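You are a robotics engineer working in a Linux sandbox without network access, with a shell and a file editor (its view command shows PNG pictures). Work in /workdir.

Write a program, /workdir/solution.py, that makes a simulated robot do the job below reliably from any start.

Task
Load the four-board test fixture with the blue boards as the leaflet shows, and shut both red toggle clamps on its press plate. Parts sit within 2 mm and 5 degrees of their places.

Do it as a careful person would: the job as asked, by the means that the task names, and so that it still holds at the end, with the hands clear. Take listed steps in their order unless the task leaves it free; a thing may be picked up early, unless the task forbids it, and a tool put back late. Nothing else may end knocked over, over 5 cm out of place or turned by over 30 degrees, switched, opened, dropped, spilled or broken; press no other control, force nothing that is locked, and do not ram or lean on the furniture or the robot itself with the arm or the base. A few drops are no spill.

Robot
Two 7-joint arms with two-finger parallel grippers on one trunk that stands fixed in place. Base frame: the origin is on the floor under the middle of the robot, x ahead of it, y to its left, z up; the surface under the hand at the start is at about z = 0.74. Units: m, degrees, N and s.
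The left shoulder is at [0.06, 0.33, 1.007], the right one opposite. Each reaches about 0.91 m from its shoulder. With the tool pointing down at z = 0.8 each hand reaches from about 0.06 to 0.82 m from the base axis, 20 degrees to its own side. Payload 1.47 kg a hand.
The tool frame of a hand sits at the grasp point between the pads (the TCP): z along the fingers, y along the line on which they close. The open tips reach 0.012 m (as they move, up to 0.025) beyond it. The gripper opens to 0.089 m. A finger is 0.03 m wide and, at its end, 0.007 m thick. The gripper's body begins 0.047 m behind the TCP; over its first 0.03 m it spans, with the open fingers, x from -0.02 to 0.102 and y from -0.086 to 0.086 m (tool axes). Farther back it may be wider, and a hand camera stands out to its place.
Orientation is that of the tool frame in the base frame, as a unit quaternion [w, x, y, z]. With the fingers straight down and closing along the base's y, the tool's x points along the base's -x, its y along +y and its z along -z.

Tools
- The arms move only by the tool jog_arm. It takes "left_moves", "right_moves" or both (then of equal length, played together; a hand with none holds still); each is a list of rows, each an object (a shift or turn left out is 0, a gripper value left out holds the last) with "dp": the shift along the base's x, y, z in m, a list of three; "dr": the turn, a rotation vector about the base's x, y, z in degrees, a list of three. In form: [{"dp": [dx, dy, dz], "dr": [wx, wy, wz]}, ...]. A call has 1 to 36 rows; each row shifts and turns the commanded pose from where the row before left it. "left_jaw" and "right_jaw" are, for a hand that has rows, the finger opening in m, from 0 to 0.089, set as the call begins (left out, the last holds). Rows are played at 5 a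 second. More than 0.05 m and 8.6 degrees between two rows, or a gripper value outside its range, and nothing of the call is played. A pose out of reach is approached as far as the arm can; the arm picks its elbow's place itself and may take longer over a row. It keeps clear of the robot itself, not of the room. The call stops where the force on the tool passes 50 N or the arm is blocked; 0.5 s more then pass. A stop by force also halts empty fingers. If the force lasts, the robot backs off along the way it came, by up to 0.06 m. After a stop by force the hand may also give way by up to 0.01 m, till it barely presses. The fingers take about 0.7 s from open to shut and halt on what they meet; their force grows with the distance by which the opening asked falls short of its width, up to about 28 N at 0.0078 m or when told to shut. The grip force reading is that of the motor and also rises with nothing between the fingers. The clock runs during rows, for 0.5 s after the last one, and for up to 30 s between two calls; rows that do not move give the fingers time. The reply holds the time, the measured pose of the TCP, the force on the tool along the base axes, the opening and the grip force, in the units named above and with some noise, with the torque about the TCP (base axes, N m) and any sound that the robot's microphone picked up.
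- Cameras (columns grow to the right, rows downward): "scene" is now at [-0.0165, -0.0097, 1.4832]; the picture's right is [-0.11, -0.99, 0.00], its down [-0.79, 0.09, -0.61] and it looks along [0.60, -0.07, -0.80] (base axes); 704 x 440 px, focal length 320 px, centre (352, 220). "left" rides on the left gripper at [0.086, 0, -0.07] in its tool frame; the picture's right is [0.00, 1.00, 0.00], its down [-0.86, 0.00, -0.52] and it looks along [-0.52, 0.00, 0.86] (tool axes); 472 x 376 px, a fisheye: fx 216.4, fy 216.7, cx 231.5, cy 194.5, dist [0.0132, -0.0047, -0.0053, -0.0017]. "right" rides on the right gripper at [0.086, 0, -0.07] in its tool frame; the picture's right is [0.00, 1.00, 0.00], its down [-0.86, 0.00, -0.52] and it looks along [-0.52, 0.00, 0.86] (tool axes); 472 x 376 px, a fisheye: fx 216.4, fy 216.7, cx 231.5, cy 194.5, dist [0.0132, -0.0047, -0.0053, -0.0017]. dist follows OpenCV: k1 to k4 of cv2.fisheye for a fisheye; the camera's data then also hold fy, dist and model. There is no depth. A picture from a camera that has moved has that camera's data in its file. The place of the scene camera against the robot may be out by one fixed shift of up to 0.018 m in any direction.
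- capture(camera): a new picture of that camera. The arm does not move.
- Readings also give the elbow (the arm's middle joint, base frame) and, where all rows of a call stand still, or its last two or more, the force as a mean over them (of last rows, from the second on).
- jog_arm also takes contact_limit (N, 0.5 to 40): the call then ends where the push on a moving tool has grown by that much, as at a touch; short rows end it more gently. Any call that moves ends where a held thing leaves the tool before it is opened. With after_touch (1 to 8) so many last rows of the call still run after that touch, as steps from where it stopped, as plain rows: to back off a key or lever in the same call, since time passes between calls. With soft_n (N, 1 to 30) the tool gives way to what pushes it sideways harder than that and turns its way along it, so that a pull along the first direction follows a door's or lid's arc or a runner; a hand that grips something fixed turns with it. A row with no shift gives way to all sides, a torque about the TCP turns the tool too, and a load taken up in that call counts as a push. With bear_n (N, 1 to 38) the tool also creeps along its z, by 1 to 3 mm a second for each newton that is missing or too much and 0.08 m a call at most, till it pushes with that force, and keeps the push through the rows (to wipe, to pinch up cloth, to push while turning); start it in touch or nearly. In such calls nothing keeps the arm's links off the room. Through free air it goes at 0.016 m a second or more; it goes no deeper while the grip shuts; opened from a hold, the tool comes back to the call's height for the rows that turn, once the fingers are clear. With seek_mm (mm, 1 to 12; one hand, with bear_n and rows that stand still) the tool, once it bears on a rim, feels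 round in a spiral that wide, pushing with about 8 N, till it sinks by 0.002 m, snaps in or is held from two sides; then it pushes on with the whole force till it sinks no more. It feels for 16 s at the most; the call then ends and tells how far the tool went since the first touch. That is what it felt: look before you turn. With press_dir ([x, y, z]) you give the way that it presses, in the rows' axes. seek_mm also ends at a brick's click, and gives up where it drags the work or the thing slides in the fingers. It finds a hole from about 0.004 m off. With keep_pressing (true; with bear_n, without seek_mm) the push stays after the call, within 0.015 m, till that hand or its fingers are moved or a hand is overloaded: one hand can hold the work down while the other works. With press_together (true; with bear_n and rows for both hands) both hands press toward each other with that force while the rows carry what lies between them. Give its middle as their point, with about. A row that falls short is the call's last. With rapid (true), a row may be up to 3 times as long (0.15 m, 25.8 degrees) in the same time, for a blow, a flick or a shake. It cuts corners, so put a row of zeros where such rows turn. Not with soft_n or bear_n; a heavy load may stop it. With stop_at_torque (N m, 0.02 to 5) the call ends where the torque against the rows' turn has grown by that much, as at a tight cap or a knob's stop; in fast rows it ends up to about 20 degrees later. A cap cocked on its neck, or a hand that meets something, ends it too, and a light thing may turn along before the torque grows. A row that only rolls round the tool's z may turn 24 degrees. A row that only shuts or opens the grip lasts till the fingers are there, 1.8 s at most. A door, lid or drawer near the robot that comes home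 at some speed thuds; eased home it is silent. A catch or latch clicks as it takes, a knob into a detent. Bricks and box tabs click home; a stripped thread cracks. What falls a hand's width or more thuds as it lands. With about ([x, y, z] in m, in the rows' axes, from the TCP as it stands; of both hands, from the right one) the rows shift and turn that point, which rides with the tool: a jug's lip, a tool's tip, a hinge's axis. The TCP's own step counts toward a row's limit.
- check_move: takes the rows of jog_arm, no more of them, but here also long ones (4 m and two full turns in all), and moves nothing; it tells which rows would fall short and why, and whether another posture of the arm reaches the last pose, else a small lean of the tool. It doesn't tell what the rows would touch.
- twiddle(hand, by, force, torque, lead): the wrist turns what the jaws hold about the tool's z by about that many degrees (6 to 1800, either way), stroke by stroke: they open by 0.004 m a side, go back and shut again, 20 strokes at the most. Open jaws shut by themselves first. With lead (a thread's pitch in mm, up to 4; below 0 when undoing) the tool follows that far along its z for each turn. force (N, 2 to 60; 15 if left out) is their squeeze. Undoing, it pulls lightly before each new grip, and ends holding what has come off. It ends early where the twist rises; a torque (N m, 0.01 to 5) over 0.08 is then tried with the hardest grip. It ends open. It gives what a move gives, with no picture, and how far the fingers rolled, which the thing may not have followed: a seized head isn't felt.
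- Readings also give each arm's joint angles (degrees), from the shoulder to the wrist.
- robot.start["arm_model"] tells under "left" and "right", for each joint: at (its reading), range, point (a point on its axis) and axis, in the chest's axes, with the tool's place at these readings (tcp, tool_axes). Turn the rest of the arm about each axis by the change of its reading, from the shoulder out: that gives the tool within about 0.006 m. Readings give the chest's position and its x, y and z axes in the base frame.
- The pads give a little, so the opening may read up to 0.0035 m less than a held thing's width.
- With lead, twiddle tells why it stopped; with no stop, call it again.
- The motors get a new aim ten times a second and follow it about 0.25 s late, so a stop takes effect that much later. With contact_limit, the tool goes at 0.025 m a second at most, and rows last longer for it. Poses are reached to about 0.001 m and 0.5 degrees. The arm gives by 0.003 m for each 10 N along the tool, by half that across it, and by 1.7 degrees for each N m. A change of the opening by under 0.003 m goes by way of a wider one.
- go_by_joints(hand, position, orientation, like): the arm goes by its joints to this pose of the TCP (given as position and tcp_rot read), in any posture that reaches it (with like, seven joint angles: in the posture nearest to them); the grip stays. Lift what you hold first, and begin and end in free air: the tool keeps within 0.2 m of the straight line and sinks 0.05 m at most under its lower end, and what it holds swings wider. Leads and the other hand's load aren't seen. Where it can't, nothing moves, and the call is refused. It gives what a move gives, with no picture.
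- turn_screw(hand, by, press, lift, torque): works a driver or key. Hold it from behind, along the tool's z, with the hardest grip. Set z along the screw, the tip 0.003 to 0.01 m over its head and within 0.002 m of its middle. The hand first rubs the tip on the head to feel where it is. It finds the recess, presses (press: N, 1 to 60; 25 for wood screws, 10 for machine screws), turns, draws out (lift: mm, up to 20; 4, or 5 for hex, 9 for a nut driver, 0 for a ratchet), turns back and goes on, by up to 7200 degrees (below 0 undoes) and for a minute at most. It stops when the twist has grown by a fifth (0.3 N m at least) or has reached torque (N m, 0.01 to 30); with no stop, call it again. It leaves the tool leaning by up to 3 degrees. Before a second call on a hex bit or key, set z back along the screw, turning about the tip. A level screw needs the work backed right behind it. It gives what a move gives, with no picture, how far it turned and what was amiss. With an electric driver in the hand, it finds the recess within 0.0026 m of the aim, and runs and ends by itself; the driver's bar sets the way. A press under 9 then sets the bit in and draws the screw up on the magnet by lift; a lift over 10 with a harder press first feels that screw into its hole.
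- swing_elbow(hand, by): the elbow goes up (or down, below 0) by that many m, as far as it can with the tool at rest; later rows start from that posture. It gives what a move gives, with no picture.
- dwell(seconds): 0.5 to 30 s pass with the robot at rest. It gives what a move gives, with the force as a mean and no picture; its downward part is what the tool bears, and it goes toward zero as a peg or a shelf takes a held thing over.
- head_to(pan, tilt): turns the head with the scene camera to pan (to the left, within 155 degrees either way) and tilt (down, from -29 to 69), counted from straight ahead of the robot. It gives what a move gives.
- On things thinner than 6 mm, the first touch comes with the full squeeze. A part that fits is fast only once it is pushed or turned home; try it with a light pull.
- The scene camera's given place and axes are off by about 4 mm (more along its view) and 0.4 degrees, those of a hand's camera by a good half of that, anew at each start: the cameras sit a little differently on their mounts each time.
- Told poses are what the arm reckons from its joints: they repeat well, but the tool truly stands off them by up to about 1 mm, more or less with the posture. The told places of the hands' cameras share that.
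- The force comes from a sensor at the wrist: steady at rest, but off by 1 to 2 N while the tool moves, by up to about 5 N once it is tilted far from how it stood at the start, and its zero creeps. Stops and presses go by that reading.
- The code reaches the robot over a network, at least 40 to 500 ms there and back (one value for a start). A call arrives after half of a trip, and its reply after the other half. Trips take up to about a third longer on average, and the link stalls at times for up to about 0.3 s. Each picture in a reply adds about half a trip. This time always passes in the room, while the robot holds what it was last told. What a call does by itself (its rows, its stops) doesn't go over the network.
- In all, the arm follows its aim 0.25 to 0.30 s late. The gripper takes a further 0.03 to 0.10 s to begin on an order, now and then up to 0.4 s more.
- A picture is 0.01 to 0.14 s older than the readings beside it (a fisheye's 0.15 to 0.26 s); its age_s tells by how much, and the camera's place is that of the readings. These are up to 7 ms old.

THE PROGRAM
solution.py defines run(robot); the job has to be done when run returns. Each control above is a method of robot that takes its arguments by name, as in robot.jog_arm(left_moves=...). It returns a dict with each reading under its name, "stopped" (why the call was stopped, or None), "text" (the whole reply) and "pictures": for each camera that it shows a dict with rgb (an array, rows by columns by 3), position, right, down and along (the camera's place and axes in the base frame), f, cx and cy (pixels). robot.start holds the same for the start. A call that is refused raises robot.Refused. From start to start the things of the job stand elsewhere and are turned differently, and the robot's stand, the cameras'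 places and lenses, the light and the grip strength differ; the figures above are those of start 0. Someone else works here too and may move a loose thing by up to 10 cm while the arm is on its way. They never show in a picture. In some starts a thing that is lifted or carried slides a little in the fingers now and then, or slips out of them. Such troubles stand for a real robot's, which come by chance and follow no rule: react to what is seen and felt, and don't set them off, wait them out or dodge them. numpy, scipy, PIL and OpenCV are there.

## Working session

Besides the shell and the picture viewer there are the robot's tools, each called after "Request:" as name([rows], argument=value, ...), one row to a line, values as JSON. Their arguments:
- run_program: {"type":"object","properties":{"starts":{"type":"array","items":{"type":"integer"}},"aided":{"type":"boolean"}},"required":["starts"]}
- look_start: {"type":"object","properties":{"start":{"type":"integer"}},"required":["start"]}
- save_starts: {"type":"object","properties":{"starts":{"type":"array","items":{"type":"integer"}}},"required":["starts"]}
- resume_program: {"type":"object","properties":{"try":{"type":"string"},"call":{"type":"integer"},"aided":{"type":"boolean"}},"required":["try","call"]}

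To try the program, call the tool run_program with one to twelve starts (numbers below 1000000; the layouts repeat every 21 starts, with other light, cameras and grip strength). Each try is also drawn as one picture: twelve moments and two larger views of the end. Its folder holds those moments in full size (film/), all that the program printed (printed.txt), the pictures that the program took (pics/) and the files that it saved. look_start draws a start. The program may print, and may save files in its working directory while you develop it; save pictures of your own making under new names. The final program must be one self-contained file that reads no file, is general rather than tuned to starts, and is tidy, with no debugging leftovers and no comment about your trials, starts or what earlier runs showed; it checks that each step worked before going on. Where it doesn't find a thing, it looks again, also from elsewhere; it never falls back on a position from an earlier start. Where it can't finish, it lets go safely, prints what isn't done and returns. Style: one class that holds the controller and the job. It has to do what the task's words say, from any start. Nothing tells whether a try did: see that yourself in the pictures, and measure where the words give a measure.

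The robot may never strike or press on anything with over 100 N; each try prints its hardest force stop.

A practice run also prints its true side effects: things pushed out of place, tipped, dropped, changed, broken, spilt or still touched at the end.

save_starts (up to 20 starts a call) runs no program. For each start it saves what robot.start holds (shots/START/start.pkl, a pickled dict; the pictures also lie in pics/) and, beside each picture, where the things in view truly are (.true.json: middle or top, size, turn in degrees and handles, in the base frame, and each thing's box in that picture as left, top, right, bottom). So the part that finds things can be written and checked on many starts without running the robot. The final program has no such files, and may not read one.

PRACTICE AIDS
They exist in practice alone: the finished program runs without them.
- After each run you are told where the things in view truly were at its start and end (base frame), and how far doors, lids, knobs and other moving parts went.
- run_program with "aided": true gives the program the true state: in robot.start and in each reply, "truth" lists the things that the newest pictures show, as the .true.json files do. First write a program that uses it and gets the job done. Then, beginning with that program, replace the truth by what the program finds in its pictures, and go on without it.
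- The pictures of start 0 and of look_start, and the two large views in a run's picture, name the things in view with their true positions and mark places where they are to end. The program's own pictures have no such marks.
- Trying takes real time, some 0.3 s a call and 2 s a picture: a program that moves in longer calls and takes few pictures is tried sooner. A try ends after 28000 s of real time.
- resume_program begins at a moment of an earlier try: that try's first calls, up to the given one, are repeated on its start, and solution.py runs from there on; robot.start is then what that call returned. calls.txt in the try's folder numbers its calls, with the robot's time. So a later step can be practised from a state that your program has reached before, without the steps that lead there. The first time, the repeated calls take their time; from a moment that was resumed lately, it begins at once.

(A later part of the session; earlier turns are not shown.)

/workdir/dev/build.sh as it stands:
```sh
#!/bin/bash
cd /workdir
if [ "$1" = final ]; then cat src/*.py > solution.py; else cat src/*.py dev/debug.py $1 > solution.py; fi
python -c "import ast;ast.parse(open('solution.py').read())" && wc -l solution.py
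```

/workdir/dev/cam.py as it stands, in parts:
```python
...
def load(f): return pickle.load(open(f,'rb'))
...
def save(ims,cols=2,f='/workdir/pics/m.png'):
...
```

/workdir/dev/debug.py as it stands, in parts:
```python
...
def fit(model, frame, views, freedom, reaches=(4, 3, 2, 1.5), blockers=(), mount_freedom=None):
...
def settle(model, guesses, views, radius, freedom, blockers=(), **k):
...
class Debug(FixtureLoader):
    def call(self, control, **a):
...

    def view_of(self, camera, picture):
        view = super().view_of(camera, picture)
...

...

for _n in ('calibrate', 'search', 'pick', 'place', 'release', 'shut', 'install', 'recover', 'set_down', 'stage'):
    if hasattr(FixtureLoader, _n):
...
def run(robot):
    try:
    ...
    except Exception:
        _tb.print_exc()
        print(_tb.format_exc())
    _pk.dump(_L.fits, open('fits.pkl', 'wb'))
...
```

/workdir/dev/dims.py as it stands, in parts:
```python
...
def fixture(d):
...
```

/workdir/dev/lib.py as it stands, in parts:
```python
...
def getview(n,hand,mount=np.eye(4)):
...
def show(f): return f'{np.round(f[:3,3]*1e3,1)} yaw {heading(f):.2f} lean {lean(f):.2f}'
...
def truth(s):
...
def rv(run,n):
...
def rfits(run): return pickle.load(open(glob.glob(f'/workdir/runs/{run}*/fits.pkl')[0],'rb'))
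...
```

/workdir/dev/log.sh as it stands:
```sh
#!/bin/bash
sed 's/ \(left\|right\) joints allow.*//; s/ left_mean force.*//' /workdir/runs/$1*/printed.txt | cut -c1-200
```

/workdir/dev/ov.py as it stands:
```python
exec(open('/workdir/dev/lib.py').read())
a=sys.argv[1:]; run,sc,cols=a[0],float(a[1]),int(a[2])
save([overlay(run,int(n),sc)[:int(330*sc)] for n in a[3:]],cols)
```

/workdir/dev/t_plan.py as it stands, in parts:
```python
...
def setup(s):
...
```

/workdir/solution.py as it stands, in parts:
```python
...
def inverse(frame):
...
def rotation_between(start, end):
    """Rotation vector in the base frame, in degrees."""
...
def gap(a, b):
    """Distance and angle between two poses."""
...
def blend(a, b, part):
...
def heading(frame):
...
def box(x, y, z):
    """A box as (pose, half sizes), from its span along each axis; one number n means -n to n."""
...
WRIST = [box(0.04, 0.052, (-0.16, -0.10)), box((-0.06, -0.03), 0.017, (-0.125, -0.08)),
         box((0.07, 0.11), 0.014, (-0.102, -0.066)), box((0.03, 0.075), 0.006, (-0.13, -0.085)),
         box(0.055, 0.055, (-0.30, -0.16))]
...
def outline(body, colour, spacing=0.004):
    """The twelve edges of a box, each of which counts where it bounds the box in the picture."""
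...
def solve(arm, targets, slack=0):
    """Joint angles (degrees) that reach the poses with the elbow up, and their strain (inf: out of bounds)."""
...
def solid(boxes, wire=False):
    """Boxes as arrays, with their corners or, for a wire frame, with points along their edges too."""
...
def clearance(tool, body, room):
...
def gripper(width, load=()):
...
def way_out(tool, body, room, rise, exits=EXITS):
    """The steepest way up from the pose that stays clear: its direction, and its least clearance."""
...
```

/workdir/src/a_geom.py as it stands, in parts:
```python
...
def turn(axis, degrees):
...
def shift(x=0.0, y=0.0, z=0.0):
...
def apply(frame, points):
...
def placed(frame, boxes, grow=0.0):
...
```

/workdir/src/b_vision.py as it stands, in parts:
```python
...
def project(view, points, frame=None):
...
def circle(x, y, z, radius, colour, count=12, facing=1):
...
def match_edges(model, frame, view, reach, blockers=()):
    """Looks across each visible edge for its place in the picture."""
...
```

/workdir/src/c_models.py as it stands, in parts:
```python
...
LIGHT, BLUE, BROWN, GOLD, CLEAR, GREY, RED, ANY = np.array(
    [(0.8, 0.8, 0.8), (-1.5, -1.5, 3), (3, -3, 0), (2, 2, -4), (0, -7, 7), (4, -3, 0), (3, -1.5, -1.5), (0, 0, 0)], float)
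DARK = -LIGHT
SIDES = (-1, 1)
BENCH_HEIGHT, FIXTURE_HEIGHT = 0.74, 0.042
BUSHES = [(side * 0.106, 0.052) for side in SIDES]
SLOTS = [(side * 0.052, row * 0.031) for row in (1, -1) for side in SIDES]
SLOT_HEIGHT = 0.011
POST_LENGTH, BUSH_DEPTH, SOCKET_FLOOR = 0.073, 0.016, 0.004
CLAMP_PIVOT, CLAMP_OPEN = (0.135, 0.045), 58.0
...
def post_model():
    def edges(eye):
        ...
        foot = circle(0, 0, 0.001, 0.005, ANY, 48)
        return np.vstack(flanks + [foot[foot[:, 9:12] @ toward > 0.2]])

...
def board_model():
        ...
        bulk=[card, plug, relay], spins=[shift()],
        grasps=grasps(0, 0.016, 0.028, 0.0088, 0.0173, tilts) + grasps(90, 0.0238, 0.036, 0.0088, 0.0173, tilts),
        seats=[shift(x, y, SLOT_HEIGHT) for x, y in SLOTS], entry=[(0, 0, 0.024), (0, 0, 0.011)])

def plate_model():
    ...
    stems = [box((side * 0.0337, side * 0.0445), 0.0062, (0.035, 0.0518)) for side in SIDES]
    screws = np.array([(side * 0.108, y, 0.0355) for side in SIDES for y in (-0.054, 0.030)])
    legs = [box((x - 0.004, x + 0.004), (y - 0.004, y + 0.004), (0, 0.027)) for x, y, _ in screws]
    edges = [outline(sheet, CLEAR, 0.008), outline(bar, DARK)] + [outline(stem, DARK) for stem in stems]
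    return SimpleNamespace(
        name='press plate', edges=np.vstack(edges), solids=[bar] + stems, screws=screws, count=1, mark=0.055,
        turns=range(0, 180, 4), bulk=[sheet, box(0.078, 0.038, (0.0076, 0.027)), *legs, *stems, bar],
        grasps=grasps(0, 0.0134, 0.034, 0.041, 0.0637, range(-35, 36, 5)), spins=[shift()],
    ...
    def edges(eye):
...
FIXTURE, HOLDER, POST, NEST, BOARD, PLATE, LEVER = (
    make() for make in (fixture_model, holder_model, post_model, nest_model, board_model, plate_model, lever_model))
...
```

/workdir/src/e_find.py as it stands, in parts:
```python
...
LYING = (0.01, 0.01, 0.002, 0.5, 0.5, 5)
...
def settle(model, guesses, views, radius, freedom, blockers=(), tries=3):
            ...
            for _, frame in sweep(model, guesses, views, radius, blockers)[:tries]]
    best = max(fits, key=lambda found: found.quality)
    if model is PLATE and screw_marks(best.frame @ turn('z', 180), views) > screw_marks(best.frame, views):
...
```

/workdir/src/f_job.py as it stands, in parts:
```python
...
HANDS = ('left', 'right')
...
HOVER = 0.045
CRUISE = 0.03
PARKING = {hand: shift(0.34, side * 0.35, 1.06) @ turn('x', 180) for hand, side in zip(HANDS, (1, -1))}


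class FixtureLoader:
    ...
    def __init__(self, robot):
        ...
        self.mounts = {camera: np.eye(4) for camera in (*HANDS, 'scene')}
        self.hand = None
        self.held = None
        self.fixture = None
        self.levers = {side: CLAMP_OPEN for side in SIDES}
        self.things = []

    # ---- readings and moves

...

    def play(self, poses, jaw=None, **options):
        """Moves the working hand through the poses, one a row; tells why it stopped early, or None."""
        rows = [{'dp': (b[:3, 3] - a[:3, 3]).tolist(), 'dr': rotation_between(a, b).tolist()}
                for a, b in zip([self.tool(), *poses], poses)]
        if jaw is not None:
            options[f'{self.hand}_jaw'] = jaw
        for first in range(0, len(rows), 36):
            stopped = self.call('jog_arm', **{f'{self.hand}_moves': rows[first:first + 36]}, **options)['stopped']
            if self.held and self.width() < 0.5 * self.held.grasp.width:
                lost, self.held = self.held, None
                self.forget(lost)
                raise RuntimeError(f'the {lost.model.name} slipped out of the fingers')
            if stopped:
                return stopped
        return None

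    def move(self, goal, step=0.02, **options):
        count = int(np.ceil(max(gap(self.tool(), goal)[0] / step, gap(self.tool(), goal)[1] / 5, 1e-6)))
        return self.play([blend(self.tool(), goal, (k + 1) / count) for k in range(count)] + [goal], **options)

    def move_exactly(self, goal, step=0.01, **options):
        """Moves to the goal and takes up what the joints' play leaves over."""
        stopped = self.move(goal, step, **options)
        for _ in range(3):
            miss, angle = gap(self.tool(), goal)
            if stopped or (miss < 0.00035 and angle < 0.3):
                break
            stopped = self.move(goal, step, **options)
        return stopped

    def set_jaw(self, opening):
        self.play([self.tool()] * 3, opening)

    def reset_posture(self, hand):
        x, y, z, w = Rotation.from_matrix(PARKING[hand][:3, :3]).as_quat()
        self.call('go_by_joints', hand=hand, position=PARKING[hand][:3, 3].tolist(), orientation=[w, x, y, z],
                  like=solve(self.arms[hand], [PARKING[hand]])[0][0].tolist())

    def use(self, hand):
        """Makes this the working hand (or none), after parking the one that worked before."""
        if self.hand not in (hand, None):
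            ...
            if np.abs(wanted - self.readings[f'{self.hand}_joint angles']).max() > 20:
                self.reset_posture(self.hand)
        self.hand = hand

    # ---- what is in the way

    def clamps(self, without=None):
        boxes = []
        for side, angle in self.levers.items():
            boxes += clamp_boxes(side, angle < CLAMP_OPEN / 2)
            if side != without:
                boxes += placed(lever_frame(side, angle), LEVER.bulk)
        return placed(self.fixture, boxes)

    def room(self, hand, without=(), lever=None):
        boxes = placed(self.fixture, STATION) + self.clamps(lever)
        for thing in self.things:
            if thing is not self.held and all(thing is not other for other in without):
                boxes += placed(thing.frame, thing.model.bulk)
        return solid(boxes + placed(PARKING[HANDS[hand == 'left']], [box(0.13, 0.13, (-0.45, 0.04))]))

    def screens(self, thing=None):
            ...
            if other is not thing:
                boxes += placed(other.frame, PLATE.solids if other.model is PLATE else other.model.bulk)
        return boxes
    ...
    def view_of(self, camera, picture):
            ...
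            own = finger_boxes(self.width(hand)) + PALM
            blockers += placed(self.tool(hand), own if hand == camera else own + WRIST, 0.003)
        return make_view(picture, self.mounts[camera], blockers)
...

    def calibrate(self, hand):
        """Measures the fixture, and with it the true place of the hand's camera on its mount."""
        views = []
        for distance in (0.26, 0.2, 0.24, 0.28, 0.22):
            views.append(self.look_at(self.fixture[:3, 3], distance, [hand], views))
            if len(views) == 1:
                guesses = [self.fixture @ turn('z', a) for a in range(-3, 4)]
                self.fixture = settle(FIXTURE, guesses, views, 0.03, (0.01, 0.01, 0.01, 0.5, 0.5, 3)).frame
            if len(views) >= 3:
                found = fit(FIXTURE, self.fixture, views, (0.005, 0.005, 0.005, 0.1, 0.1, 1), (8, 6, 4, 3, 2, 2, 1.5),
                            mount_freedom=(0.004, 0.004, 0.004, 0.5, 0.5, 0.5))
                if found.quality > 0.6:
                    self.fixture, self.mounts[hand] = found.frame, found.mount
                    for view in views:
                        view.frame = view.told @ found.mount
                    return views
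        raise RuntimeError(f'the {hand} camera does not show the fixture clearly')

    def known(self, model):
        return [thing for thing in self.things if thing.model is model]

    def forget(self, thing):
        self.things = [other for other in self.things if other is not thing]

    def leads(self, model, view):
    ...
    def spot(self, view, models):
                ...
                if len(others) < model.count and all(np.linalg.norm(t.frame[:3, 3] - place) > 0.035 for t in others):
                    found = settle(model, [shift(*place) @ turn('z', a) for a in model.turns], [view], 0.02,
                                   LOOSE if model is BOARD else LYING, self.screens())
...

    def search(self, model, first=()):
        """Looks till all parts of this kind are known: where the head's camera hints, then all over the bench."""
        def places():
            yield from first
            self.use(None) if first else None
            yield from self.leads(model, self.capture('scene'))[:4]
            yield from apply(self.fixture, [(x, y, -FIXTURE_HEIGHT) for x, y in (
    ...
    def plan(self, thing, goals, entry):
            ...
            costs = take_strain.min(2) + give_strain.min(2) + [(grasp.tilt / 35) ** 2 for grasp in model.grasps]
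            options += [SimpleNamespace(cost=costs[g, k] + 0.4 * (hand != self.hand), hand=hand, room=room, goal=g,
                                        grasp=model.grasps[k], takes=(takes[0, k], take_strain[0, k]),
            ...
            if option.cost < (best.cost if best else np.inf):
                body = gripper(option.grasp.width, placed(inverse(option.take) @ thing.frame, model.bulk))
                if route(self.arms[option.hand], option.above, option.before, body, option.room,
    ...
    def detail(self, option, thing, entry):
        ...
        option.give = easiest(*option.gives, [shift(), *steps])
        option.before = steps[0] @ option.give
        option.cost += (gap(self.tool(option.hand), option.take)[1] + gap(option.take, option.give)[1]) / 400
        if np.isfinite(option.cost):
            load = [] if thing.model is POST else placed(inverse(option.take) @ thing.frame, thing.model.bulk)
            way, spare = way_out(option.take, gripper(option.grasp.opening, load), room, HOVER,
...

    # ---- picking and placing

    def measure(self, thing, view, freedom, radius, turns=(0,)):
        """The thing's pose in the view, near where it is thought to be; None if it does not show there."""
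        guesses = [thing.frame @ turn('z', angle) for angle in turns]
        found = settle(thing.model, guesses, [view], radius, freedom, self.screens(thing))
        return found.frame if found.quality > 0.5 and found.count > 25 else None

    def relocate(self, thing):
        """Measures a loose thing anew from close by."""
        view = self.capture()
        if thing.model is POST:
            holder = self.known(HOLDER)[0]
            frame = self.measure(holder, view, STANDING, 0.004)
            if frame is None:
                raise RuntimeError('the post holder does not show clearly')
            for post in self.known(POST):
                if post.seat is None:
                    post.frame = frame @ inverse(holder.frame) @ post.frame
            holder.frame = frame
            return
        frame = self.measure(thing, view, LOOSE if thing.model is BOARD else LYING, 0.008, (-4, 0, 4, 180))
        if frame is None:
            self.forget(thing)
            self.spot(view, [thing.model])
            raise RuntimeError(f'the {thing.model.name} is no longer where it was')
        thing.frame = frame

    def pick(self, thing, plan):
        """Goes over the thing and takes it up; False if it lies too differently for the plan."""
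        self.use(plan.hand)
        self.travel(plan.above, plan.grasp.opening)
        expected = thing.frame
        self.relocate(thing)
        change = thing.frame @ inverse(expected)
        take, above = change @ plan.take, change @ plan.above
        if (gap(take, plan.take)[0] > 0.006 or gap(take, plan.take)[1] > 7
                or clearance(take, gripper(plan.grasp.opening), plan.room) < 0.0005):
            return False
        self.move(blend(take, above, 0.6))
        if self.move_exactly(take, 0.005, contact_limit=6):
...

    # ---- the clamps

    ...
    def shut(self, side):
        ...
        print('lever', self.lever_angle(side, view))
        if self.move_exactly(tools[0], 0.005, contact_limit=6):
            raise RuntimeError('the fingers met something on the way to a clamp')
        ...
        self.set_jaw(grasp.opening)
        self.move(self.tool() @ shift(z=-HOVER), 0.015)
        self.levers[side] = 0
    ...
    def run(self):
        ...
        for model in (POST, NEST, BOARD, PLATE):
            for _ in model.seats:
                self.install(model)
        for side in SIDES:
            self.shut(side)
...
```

View /workdir/pics/m.png

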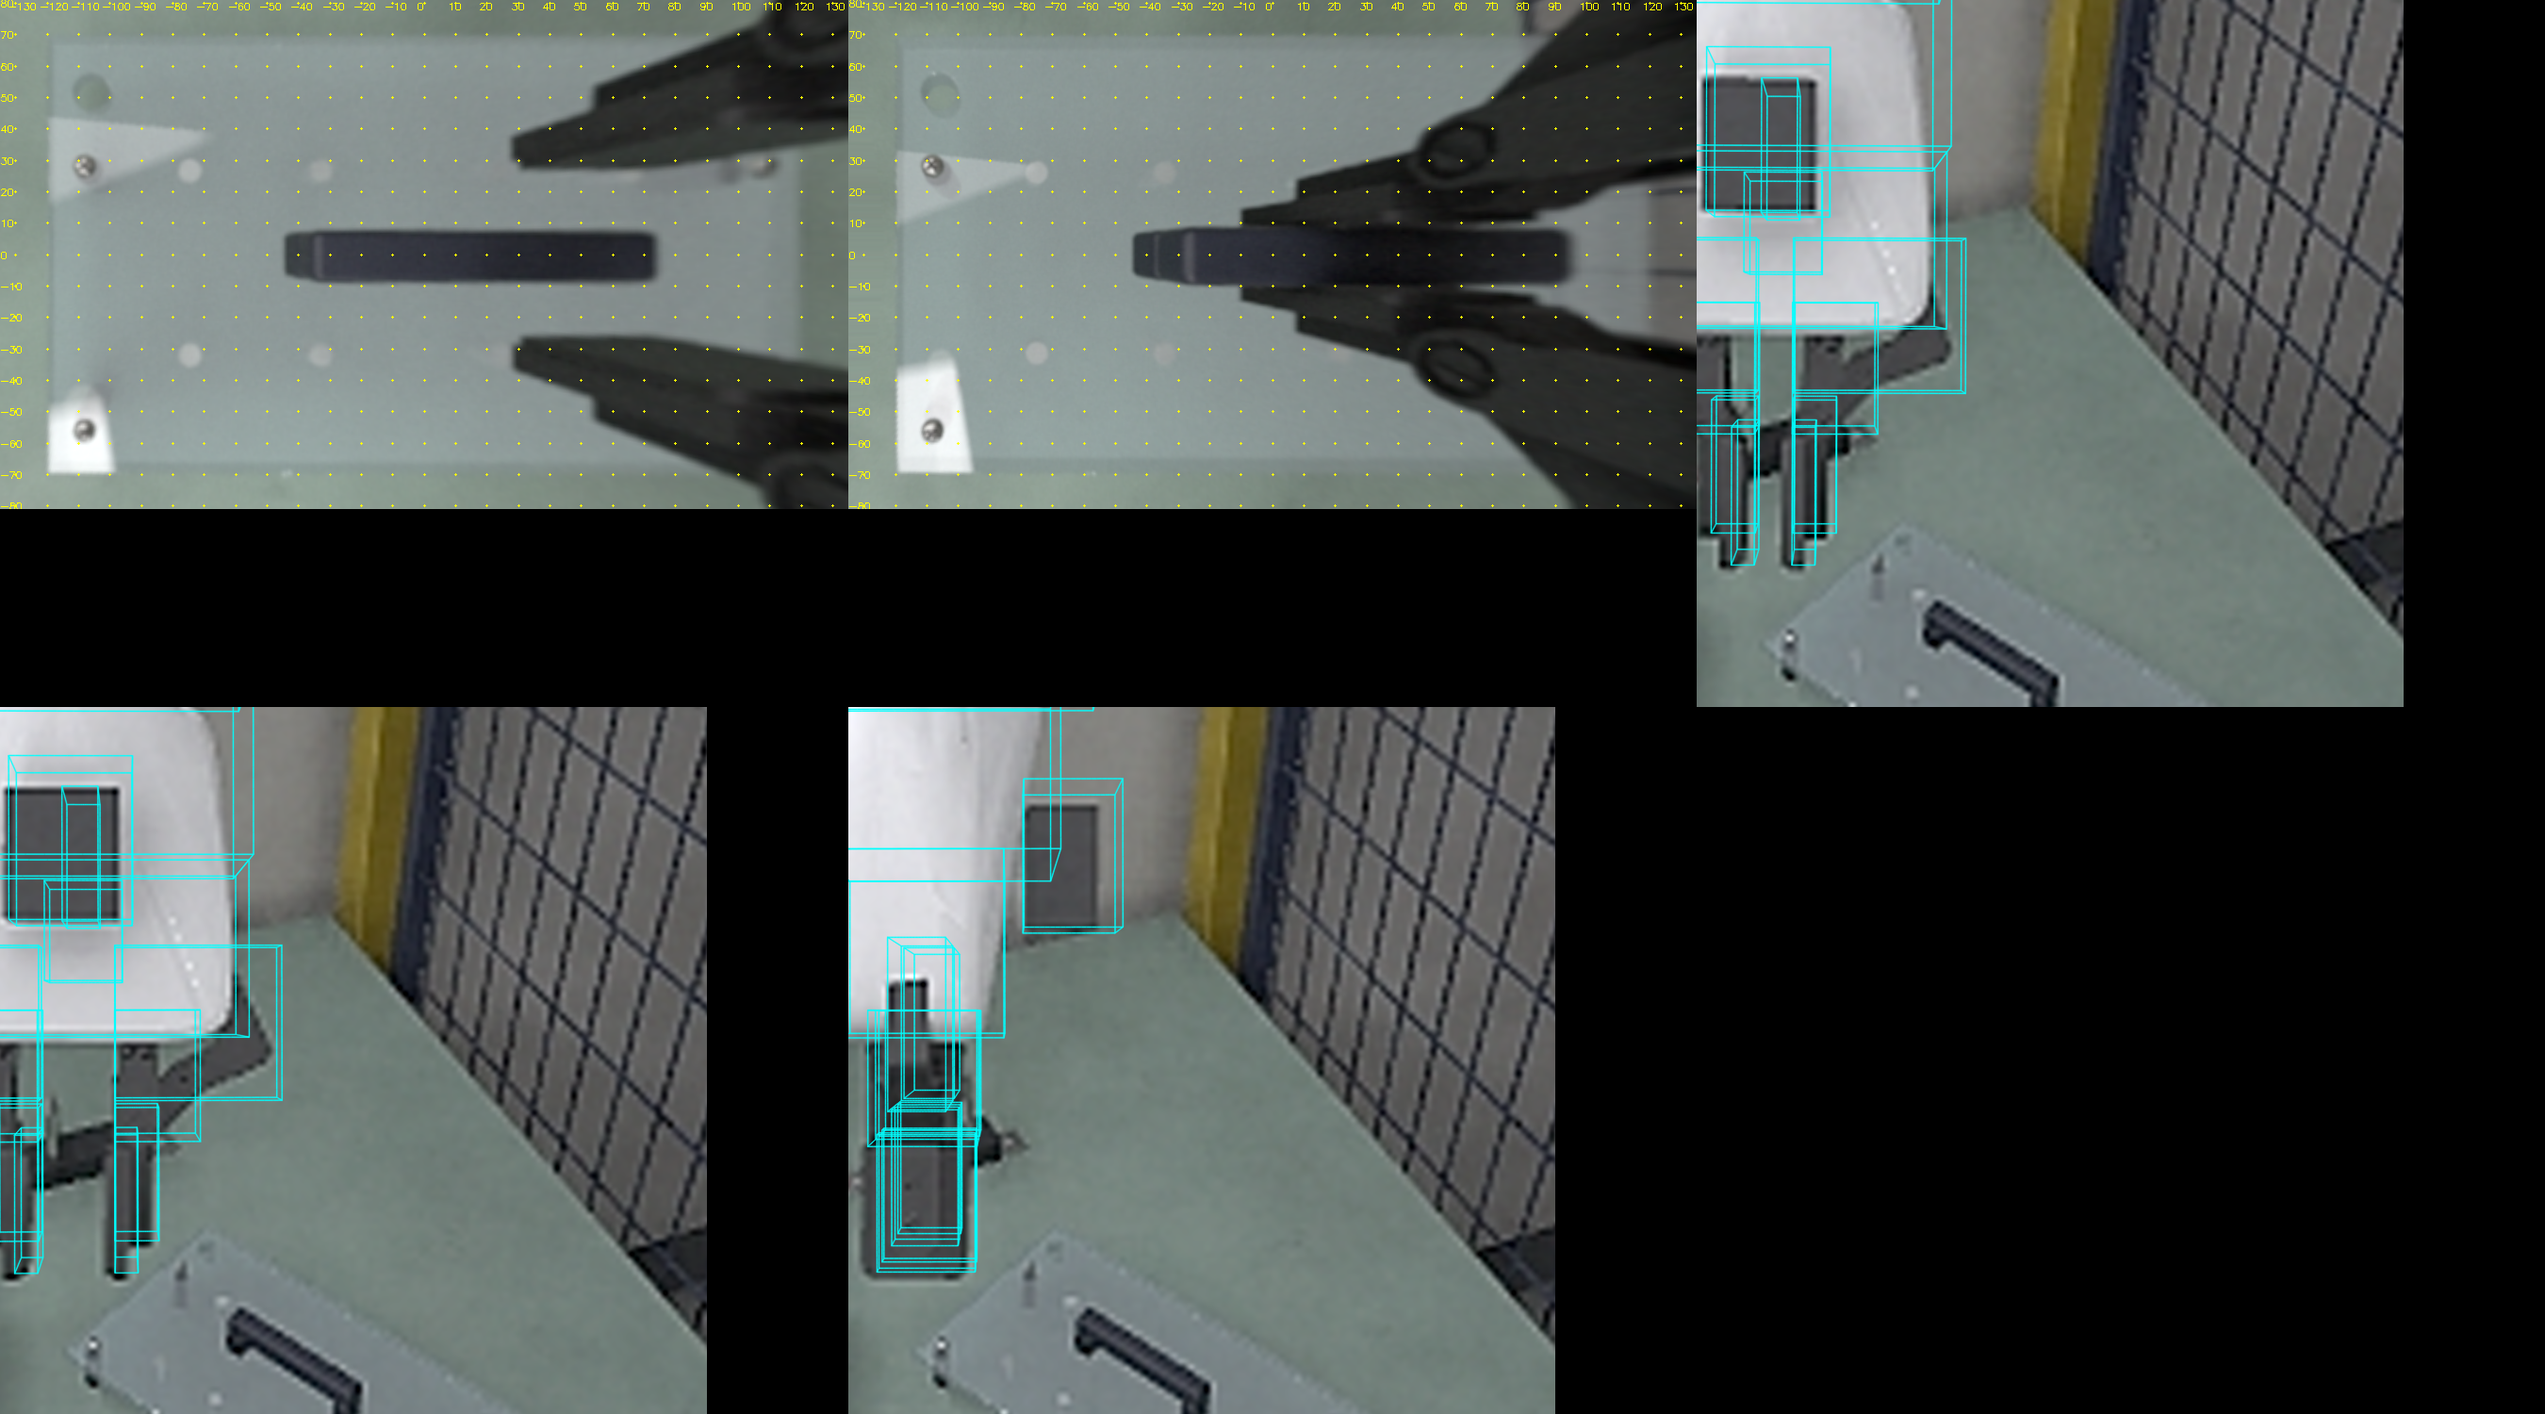

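```bash
cd /workdir && cat > /tmp/t.py <<'EOF'
exec(open('dev/lib.py').read())
from scipy.optimize import least_squares
Mr=np.load('dev/M1r.npy')
V=[(rv('007',n),[x for x in rfits('007') if x[1]==[n] and x[0]=='press plate'][0][2]) for n in (53,54,55)]
T=[t for t in truth(1) if t['name']=='press plate'][0]
for n in ('006_start1/plate5','006_start1/plate6','006_start1/plate7','006_start1/plate8','006_start1/plate9'):
    v=getview(n,'right',Mr); r=settle(PLATE,[shift(*T['centre'][:2],.74)@turn('z',T['yaw'])],[v],.004,LYING); V.append((v,r.frame)); print(r.quality)
def model(p):
    dx,dy,dz,dr,sx,sy1,sy2,sz,sr,hr=p
    e=[circle(x+i*dx,y+dy,dz,dr,3*LIGHT,10) for x,y in SLOTS for i in SIDES]
    e2=[circle(i*sx,y,sz,sr,ANY,10) for i in SIDES for y in (sy1,sy2)]
    e3=[circle(x,y,.035,hr,ANY,12) for x,y in BUSHES]
    return SimpleNamespace(edges=np.vstack(e+e2+e3),solids=PLATE.solids)
p=np.array([22,-3,27,3.7,108,28,-56,35.5,3.5,6.3])*1e-3
for it in range(4):
    m0=model(p); ms=[]
    for v,f in V:
        m=match_edges(m0,f,v,2.5 if it<2 else 1.5); idx=[np.argmin(np.linalg.norm(m0.edges[:,:3]-q,axis=1)) for q in m.points]; ms.append((v,f,m,idx))
    def res(x):
        e=model(x).edges; return np.concatenate([((project(v,apply(f,e[idx,:3]))-m.pixels)*m.across).sum(1)*(m.strength>.15) for v,f,m,idx in ms])
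    p=least_squares(res,p,x_scale=1e-3,loss='cauchy',f_scale=.4).x; print((p*1e3).round(2))
st=np.concatenate([np.c_[idx,m.strength] for v,f,m,idx in ms]); print([np.percentile(st[(st[:,0]>=a)&(st[:,0]<b),1],[20,50,80]).round(2) for a,b in ((0,80),(80,120),(120,200))])
ims=[cv2.resize(rv('007',n).raw[150:300,190:280],None,fx=6,fy=6,interpolation=cv2.INTER_CUBIC) for n in (10,12,15,17)]
save([(255*(i/255)**.6).astype(np.uint8) for i in ims],4)
v=rv('007',57); F=shift(.6371,-.0499,.7809)@turn('z',-89.74); P=[x for x in rfits('007') if x[1]==[57]][0][2]
r=fit(FIXTURE,F,[v],FIXED,blockers=placed(P,PLATE.bulk)+placed(F,NEST.bulk)); print(show(r.frame),r.quality,r.count,show(P))
for n in (55,56):
    v=rv('007',n); P=[x for x in rfits('007') if x[1]==[n]][0][2]
    r=fit(FIXTURE,F,[v],FIXED,blockers=placed(P,PLATE.bulk)+placed(F,NEST.bulk)); print(show(r.frame),r.quality,r.count)
    r=fit(NEST,F,[v],FIXED,blockers=placed(P,PLATE.bulk)+[b for s in BOARD.seats for b in placed(F@s,BOARD.bulk)]); print(show(r.frame),r.quality,r.count)
EOF
python /tmp/t.py
```

```text
0.9074074074074074
0.9526627218934911
0.9254658385093167
0.8561643835616438
0.910828025477707
[ 22.02  -3.03  26.96   3.69 108.13  27.92 -55.87  35.57   3.63   5.85]
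[ 22.02  -3.03  26.96   3.69 108.09  27.88 -55.72  35.8    3.63   5.85]
[ 22.02  -3.03  26.96   3.69 108.03  27.83 -55.55  36.05   3.63   5.85]
[ 22.02  -3.03  26.96   3.69 108.02  27.8  -55.5   36.14   3.62   5.85]
[array([0.87, 1.54, 2.06]), array([1.49, 2.3 , 3.54]), array([0.31, 0.85, 1.18])]
[637.1 -49.9 780.9] yaw -89.74 lean 0.00 0.0 0 [638.3 -49.  786.2] yaw -89.67 lean 0.13
[637.2 -50.5 780.7] yaw -89.81 lean 0.02 0.676923076923077 44
[636.4 -50.  780.7] yaw -89.76 lean 0.01 0.5242718446601942 54
[637.1 -51.1 780.8] yaw -90.02 lean 0.02 0.6567164179104478 44
[636.9 -50.6 780.8] yaw -89.79 lean 0.01 0.56 56
```

View /workdir/pics/m.png

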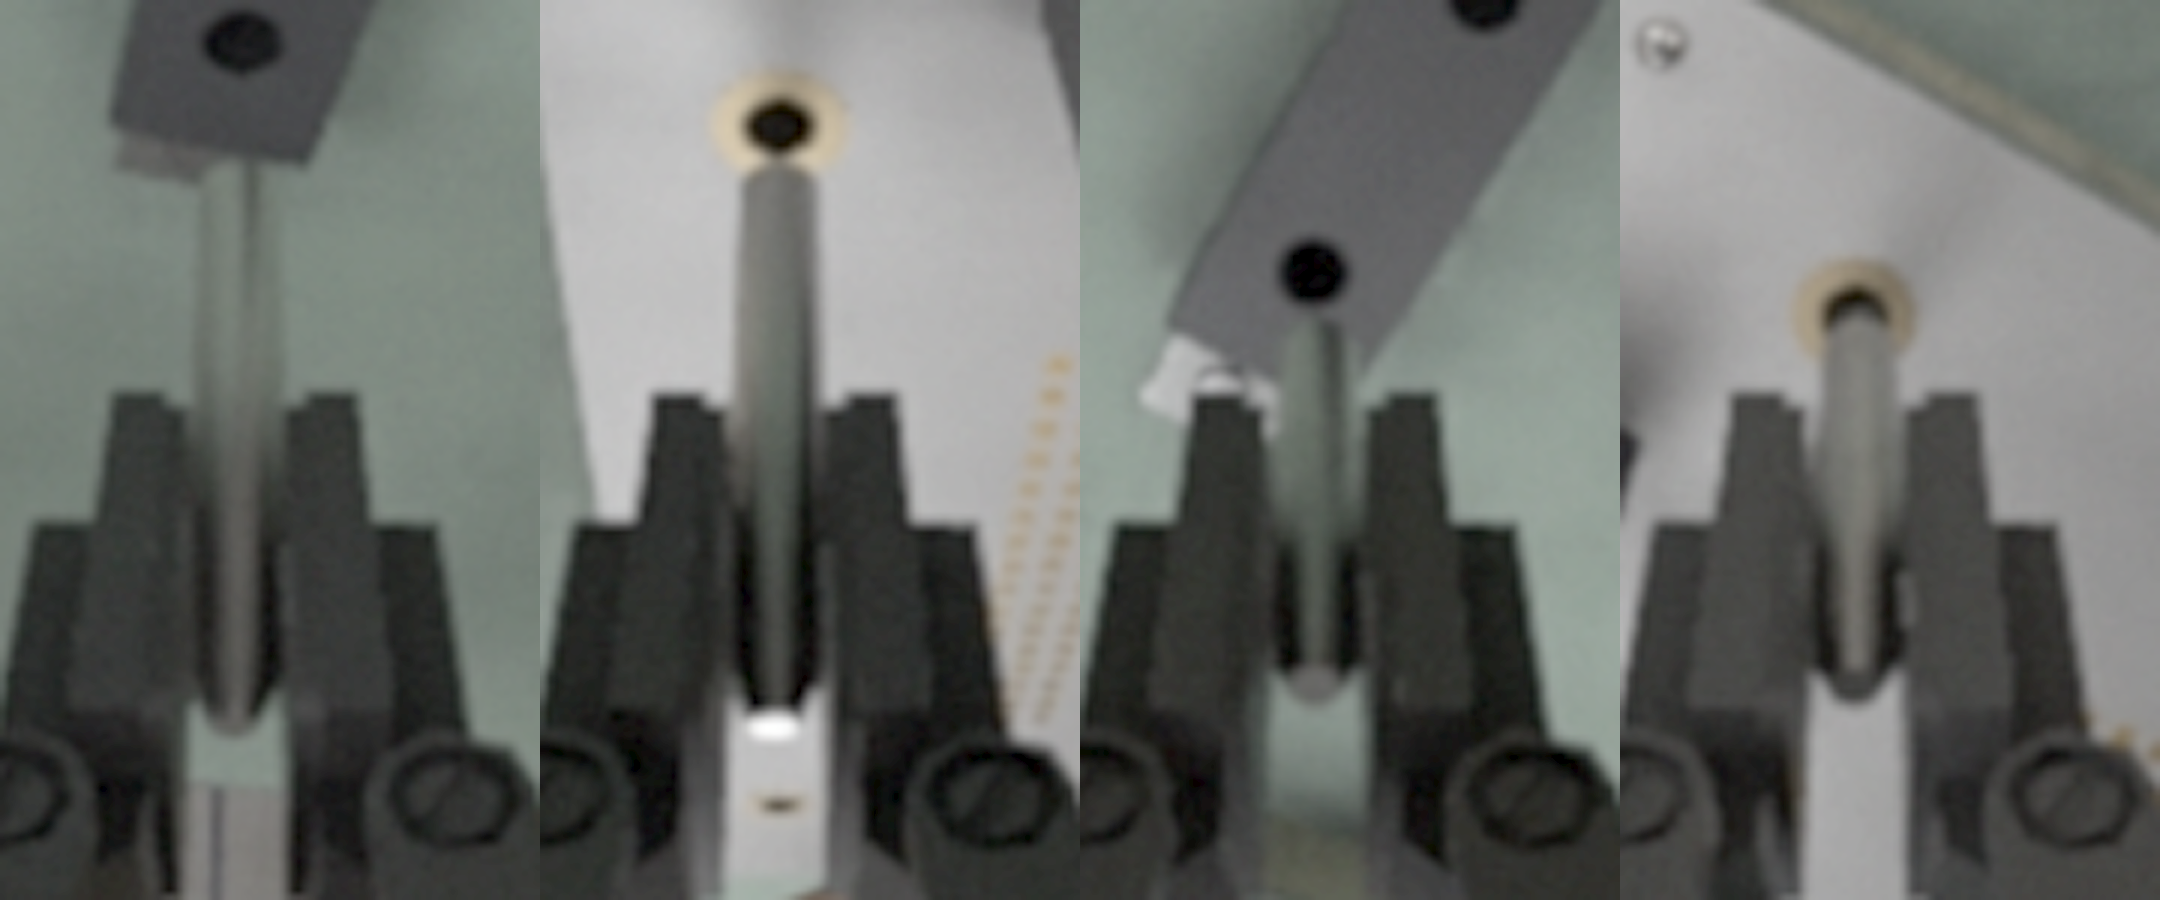

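```bash
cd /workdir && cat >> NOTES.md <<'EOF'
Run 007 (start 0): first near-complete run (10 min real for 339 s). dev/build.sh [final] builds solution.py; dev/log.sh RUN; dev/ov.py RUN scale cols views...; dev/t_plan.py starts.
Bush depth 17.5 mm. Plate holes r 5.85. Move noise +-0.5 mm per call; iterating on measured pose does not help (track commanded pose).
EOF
python - <<'EOF'
s=open('src/c_models.py').read()
s=s.replace("0.073, 0.016, 0.004","0.073, 0.0175, 0.004")
s=s.replace("return np.vstack(flanks + [foot[foot[:, 9:12] @ toward > 0.2]])","return np.vstack(flanks + [foot[foot[:, 9:12] @ toward > 0.2], circle(0, 0, POST_LENGTH, 0.0025, ANY, 16)])")
s=s.replace('''    screws = np.array([(side * 0.108, y, 0.0355) for side in SIDES for y in (-0.054, 0.030)])
    legs = [box((x - 0.004, x + 0.004), (y - 0.004, y + 0.004), (0, 0.027)) for x, y, _ in screws]
    edges = [outline(sheet, CLEAR, 0.008), outline(bar, DARK)] + [outline(stem, DARK) for stem in stems]
''','''    screws = [(side * 0.108, y) for side in SIDES for y in (-0.0558, 0.028)]
    legs = [box((x - 0.004, x + 0.004), (y - 0.004, y + 0.004), (0, 0.027)) for x, y in screws]
    edges = [outline(sheet, CLEAR, 0.008), outline(bar, DARK)] + [outline(stem, DARK) for stem in stems]
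    edges += [circle(x, y, 0.0358, 0.0036, ANY, 10) for x, y in screws]
    edges += [circle(x, y, 0.035, 0.00585, ANY, 12) for x, y in BUSHES]
    edges += [circle(x + side * 0.022, y - 0.003, 0.027, 0.0037, 1.5 * LIGHT, 10) for x, y in SLOTS for side in SIDES]
''')
s=s.replace("solids=[bar] + stems, screws=screws, count=1, mark=0.055,\n        turns=range(0, 180, 4),","solids=[bar] + stems, count=1, mark=0.055, turns=range(0, 360, 4),\n       ")
s=s.replace("0.0088, 0.0173","0.0096, 0.0173")
s=s.replace("entry=[(0, 0, 0.024), (0, 0, 0.011)]","entry=[(0, 0, 0.02), (0, 0, 0.011)]")
open('src/c_models.py','w').write(s)

s=open('src/e_find.py').read()
i=s.index("    best = max(fits, key=lambda found: found.quality)")
s=s[:i]+"    return max(fits, key=lambda found: found.quality)\n"
open('src/e_find.py','w').write(s)

s=open('src/f_job.py').read()
s=s.replace('''        self.hand = None
        self.held = None
        self.fixture = None
''','''        self.aims = {hand: self.tool(hand) for hand in HANDS}
        self.hand = None
        self.held = None
        self.fixture = None
        self.fixture_by = {}
''')
i=s.index("    def play(self"); j=s.index("    def reset_posture")
s=s[:i]+'''    def play(self, poses, jaw=None, **options):
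        """Moves the working hand through the poses, one a row; tells why it stopped early, or None.

        Rows count from the commanded pose, which is tracked here: it is steadier than the measured one.
        """
        hand = self.hand
        if jaw is not None:
            options[f'{hand}_jaw'] = jaw
        for first in range(0, len(poses), 36):
            part = poses[first:first + 36]
            options[f'{hand}_moves'] = [{'dp': (b[:3, 3] - a[:3, 3]).tolist(), 'dr': rotation_between(a, b).tolist()}
                                        for a, b in zip([self.aims[hand], *part], part)]
            stopped = self.call('jog_arm', **options)['stopped']
            astray = stopped or gap(part[-1], self.tool())[0] > 0.01
            self.aims[hand] = self.tool() if astray else blend(part[-1], self.tool(), 0.3)
            if self.held and self.width() < 0.5 * self.held.grasp.width:
                lost, self.held = self.held, None
                self.lose(lost, (self.tool() @ lost.in_hand)[:3, 3])
                raise RuntimeError(f'the {lost.model.name} slipped out of the fingers')
            if astray:
                return stopped or 'it fell short'
        return None

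    def move(self, *goals, step=0.02, **options):
        """Moves the working hand on straight lines through the goals, with a short rest at each."""
        poses = []
        for a, b in zip([self.aims[self.hand], *goals], goals):
            count = int(np.ceil(max(gap(a, b)[0] / step, gap(a, b)[1] / 5, 1e-6)))
            poses += [blend(a, b, (k + 1) / count) for k in range(count)] + [b]
        return self.play(poses, **options)

    def set_jaw(self, opening):
        self.play([self.aims[self.hand]] * 2, opening)

'''+s[j:]
s=s.replace('''[0][0].tolist())

    def use''','''[0][0].tolist())
        self.aims[hand] = self.tool(hand)

    def use''')
s=s.replace('''                self.reset_posture(self.hand)
        self.hand = hand
''','''                self.reset_posture(self.hand)
        self.hand = hand
        if hand in self.fixture_by:
            self.adopt(self.fixture_by[hand])

    def adopt(self, fixture):
        """Takes this as the fixture's pose and moves all that is known along: each arm reckons a little differently."""
        for thing in self.things:
            thing.frame = fixture @ inverse(self.fixture) @ thing.frame
        self.fixture = fixture
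''')
s=s.replace("own + WRIST, 0.003)","own + WRIST, 0.0015)")
s=s.replace('''                boxes += placed(other.frame, PLATE.solids if other.model is PLATE else other.model.bulk)''','''                boxes += placed(other.frame, other.model.bulk)''')
i=s.index("    def calibrate(self"); j=s.index("    def known(self")
s=s[:i]+'''    def calibrate(self, hand):
        """Measures the fixture, and with it the true place of the hand's camera on its mount."""
        views = []
        for away in (0.26, 0.2, 0.24, 0.28, 0.22):
            views.append(self.look_at(self.fixture[:3, 3], away, [hand], views))
            if len(views) == 1:
                guesses = [self.fixture @ turn('z', angle) for angle in range(-3, 4)]
                rough = settle(FIXTURE, guesses, views, 0.03, (0.01, 0.01, 0.01, 0.5, 0.5, 3)).frame
                self.adopt(shift(*rough[:2, 3], BENCH_HEIGHT + FIXTURE_HEIGHT) @ turn('z', heading(rough)))
            if len(views) >= 3:
                found = fit(FIXTURE, self.fixture, views, (0.005, 0.005, 3e-5, 0.005, 0.005, 1), (8, 6, 4, 3, 2, 2, 1.5),
                            mount_freedom=(0.004, 0.004, 0.004, 0.5, 0.5, 0.5))
                if found.quality > 0.6:
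                    self.adopt(found.frame)
                    self.fixture_by[hand], self.mounts[hand] = found.frame, found.mount
                    for view in views:
                        view.frame = view.told @ found.mount
                    return views
        raise RuntimeError(f'the {hand} camera does not show the fixture clearly')

'''+s[j:]
s=s.replace('''    def forget(self, thing):
        self.things = [other for other in self.things if other is not thing]
''','''    def lose(self, thing, last_seen):
        self.things = [other for other in self.things if other is not thing]
        self.hints.append((thing.model, np.r_[last_seen[:2], BENCH_HEIGHT]))
''')
s=s.replace("        self.things = []\n","        self.things = []\n        self.hints = []\n")
s=s.replace('''    def search(self, model, first=()):
        """Looks till all parts of this kind are known: where the head's camera hints, then all over the bench."""
        def places():
            yield from first
            self.use(None) if first else None
''','''    def search(self, model):
        """Looks for the missing parts of this kind: where they were last, where the head sees some, then all over."""
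        def places():
            yield from (place for kind, place in self.hints[-1:] if kind is model)
            self.use(None)
''')
s=s.replace("found = settle(model, [shift(*place) @ turn('z', a) for a in model.turns], [view], 0.02,","found = settle(model, [shift(*place) @ turn('z', a) for a in model.turns], [view], 0.024,")
i=s.index("    # ---- picking and placing")
s=s[:i]+'''    # ---- picking and placing

    def measure(self, thing, view, freedom, radius, turns=(0,)):
        """The thing's pose in the view, near where it is thought to be; None if it does not show there."""
        guesses = [thing.frame @ turn('z', angle) for angle in turns]
        found = settle(thing.model, guesses, [view], radius, freedom, self.screens(thing))
        return found.frame if found.quality > 0.5 and found.count > 20 else None

    def relocate(self, thing):
        """Measures a loose thing anew from close by."""
        view = self.capture()
        if thing.model is POST:
            holder = self.known(HOLDER)[0]
            frame = self.measure(holder, view, STANDING, 0.008)
            if frame is None:
                raise RuntimeError('the post holder does not show clearly')
            for post in self.known(POST):
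                if post.seat is None:
                    post.frame = frame @ inverse(holder.frame) @ post.frame
            holder.frame = frame
            return
        frame = self.measure(thing, view, LOOSE, 0.01, (-4, 0, 4, 176, 180, 184))
        if frame is None:
            self.lose(thing, thing.frame[:3, 3])
            self.spot(view, [thing.model])
            raise RuntimeError(f'the {thing.model.name} is no longer where it was')
        lowest = (frame @ solid(thing.model.bulk).points)[2].min()
        thing.frame = shift(z=max(0, self.fixture[2, 3] - FIXTURE_HEIGHT - lowest)) @ frame

    def pick(self, thing, plan):
        """Goes over the thing and takes it up; False if it lies too differently for the plan."""
        self.use(plan.hand)
        self.travel(plan.above, plan.grasp.opening)
        self.relocate(thing)
        take = thing.frame @ inverse(plan.in_hand)
        above = take @ inverse(plan.take) @ plan.above
        if (gap(take, plan.take)[0] > 0.012 or gap(take, plan.take)[1] > 8
                or clearance(take, gripper(plan.grasp.opening), self.room(self.hand, [thing])) < 0.0005):
            return False
        if self.move(blend(take, above, 0.75), take, step=0.005, contact_limit=6):
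            if gap(self.tool(), take)[0] > 0.004:
                self.move(above)
                raise RuntimeError(f'the fingers met something on the way to the {thing.model.name}')
            self.move(shift(z=0.0015) @ self.tool())
        self.set_jaw(0)
        if not -0.0045 < self.width() - plan.grasp.width < 0.002:
            self.set_jaw(plan.grasp.opening)
            self.move(above)
            raise RuntimeError(f'the fingers missed the {thing.model.name}')
        thing.in_hand = inverse(self.tool()) @ thing.frame
        thing.in_hand[1, 3] = plan.in_hand[1, 3]
        thing.grasp, thing.seat, self.held = plan.grasp, None, thing
        if self.move(above, step=0.01):
            raise RuntimeError(f'the {thing.model.name} is stuck')
        return True

    def look_at_held(self):
        """A picture, and from it how the held thing sits in the fingers."""
        thing, view = self.held, self.capture()
        if thing.model is POST:
            found = fit(POST, thing.frame, [view], (0.0003, 0.0003, 0.003, 0.3, 0.3, 0.01))
            return view
        frame = self.measure(thing, view, IN_HAND, 0.006, (-3, 0, 3))
        if frame is not None:
            thing.frame, thing.in_hand = frame, inverse(self.tool()) @ frame
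        return view

    def seat_frame(self, model, seat, view):
        """The pose of a seat as this view shows it; the boards' seats go with the nest."""
        if model is BOARD:
            nest = self.known(NEST)[0]
            base, found = nest.frame, fit(NEST, nest.frame, [view], FIXED, blockers=self.screens(nest))
        else:
            base, found = self.fixture, fit(FIXTURE, self.fixture, [view], FIXED, blockers=self.screens())
        return (found.frame if found.quality > 0.5 and found.count > 40 else base) @ model.seats[seat]

    def tool_for(self, goal):
        """The tool's pose that brings the held thing to this pose; a post may stand turned any way."""
        if self.held.model is POST:
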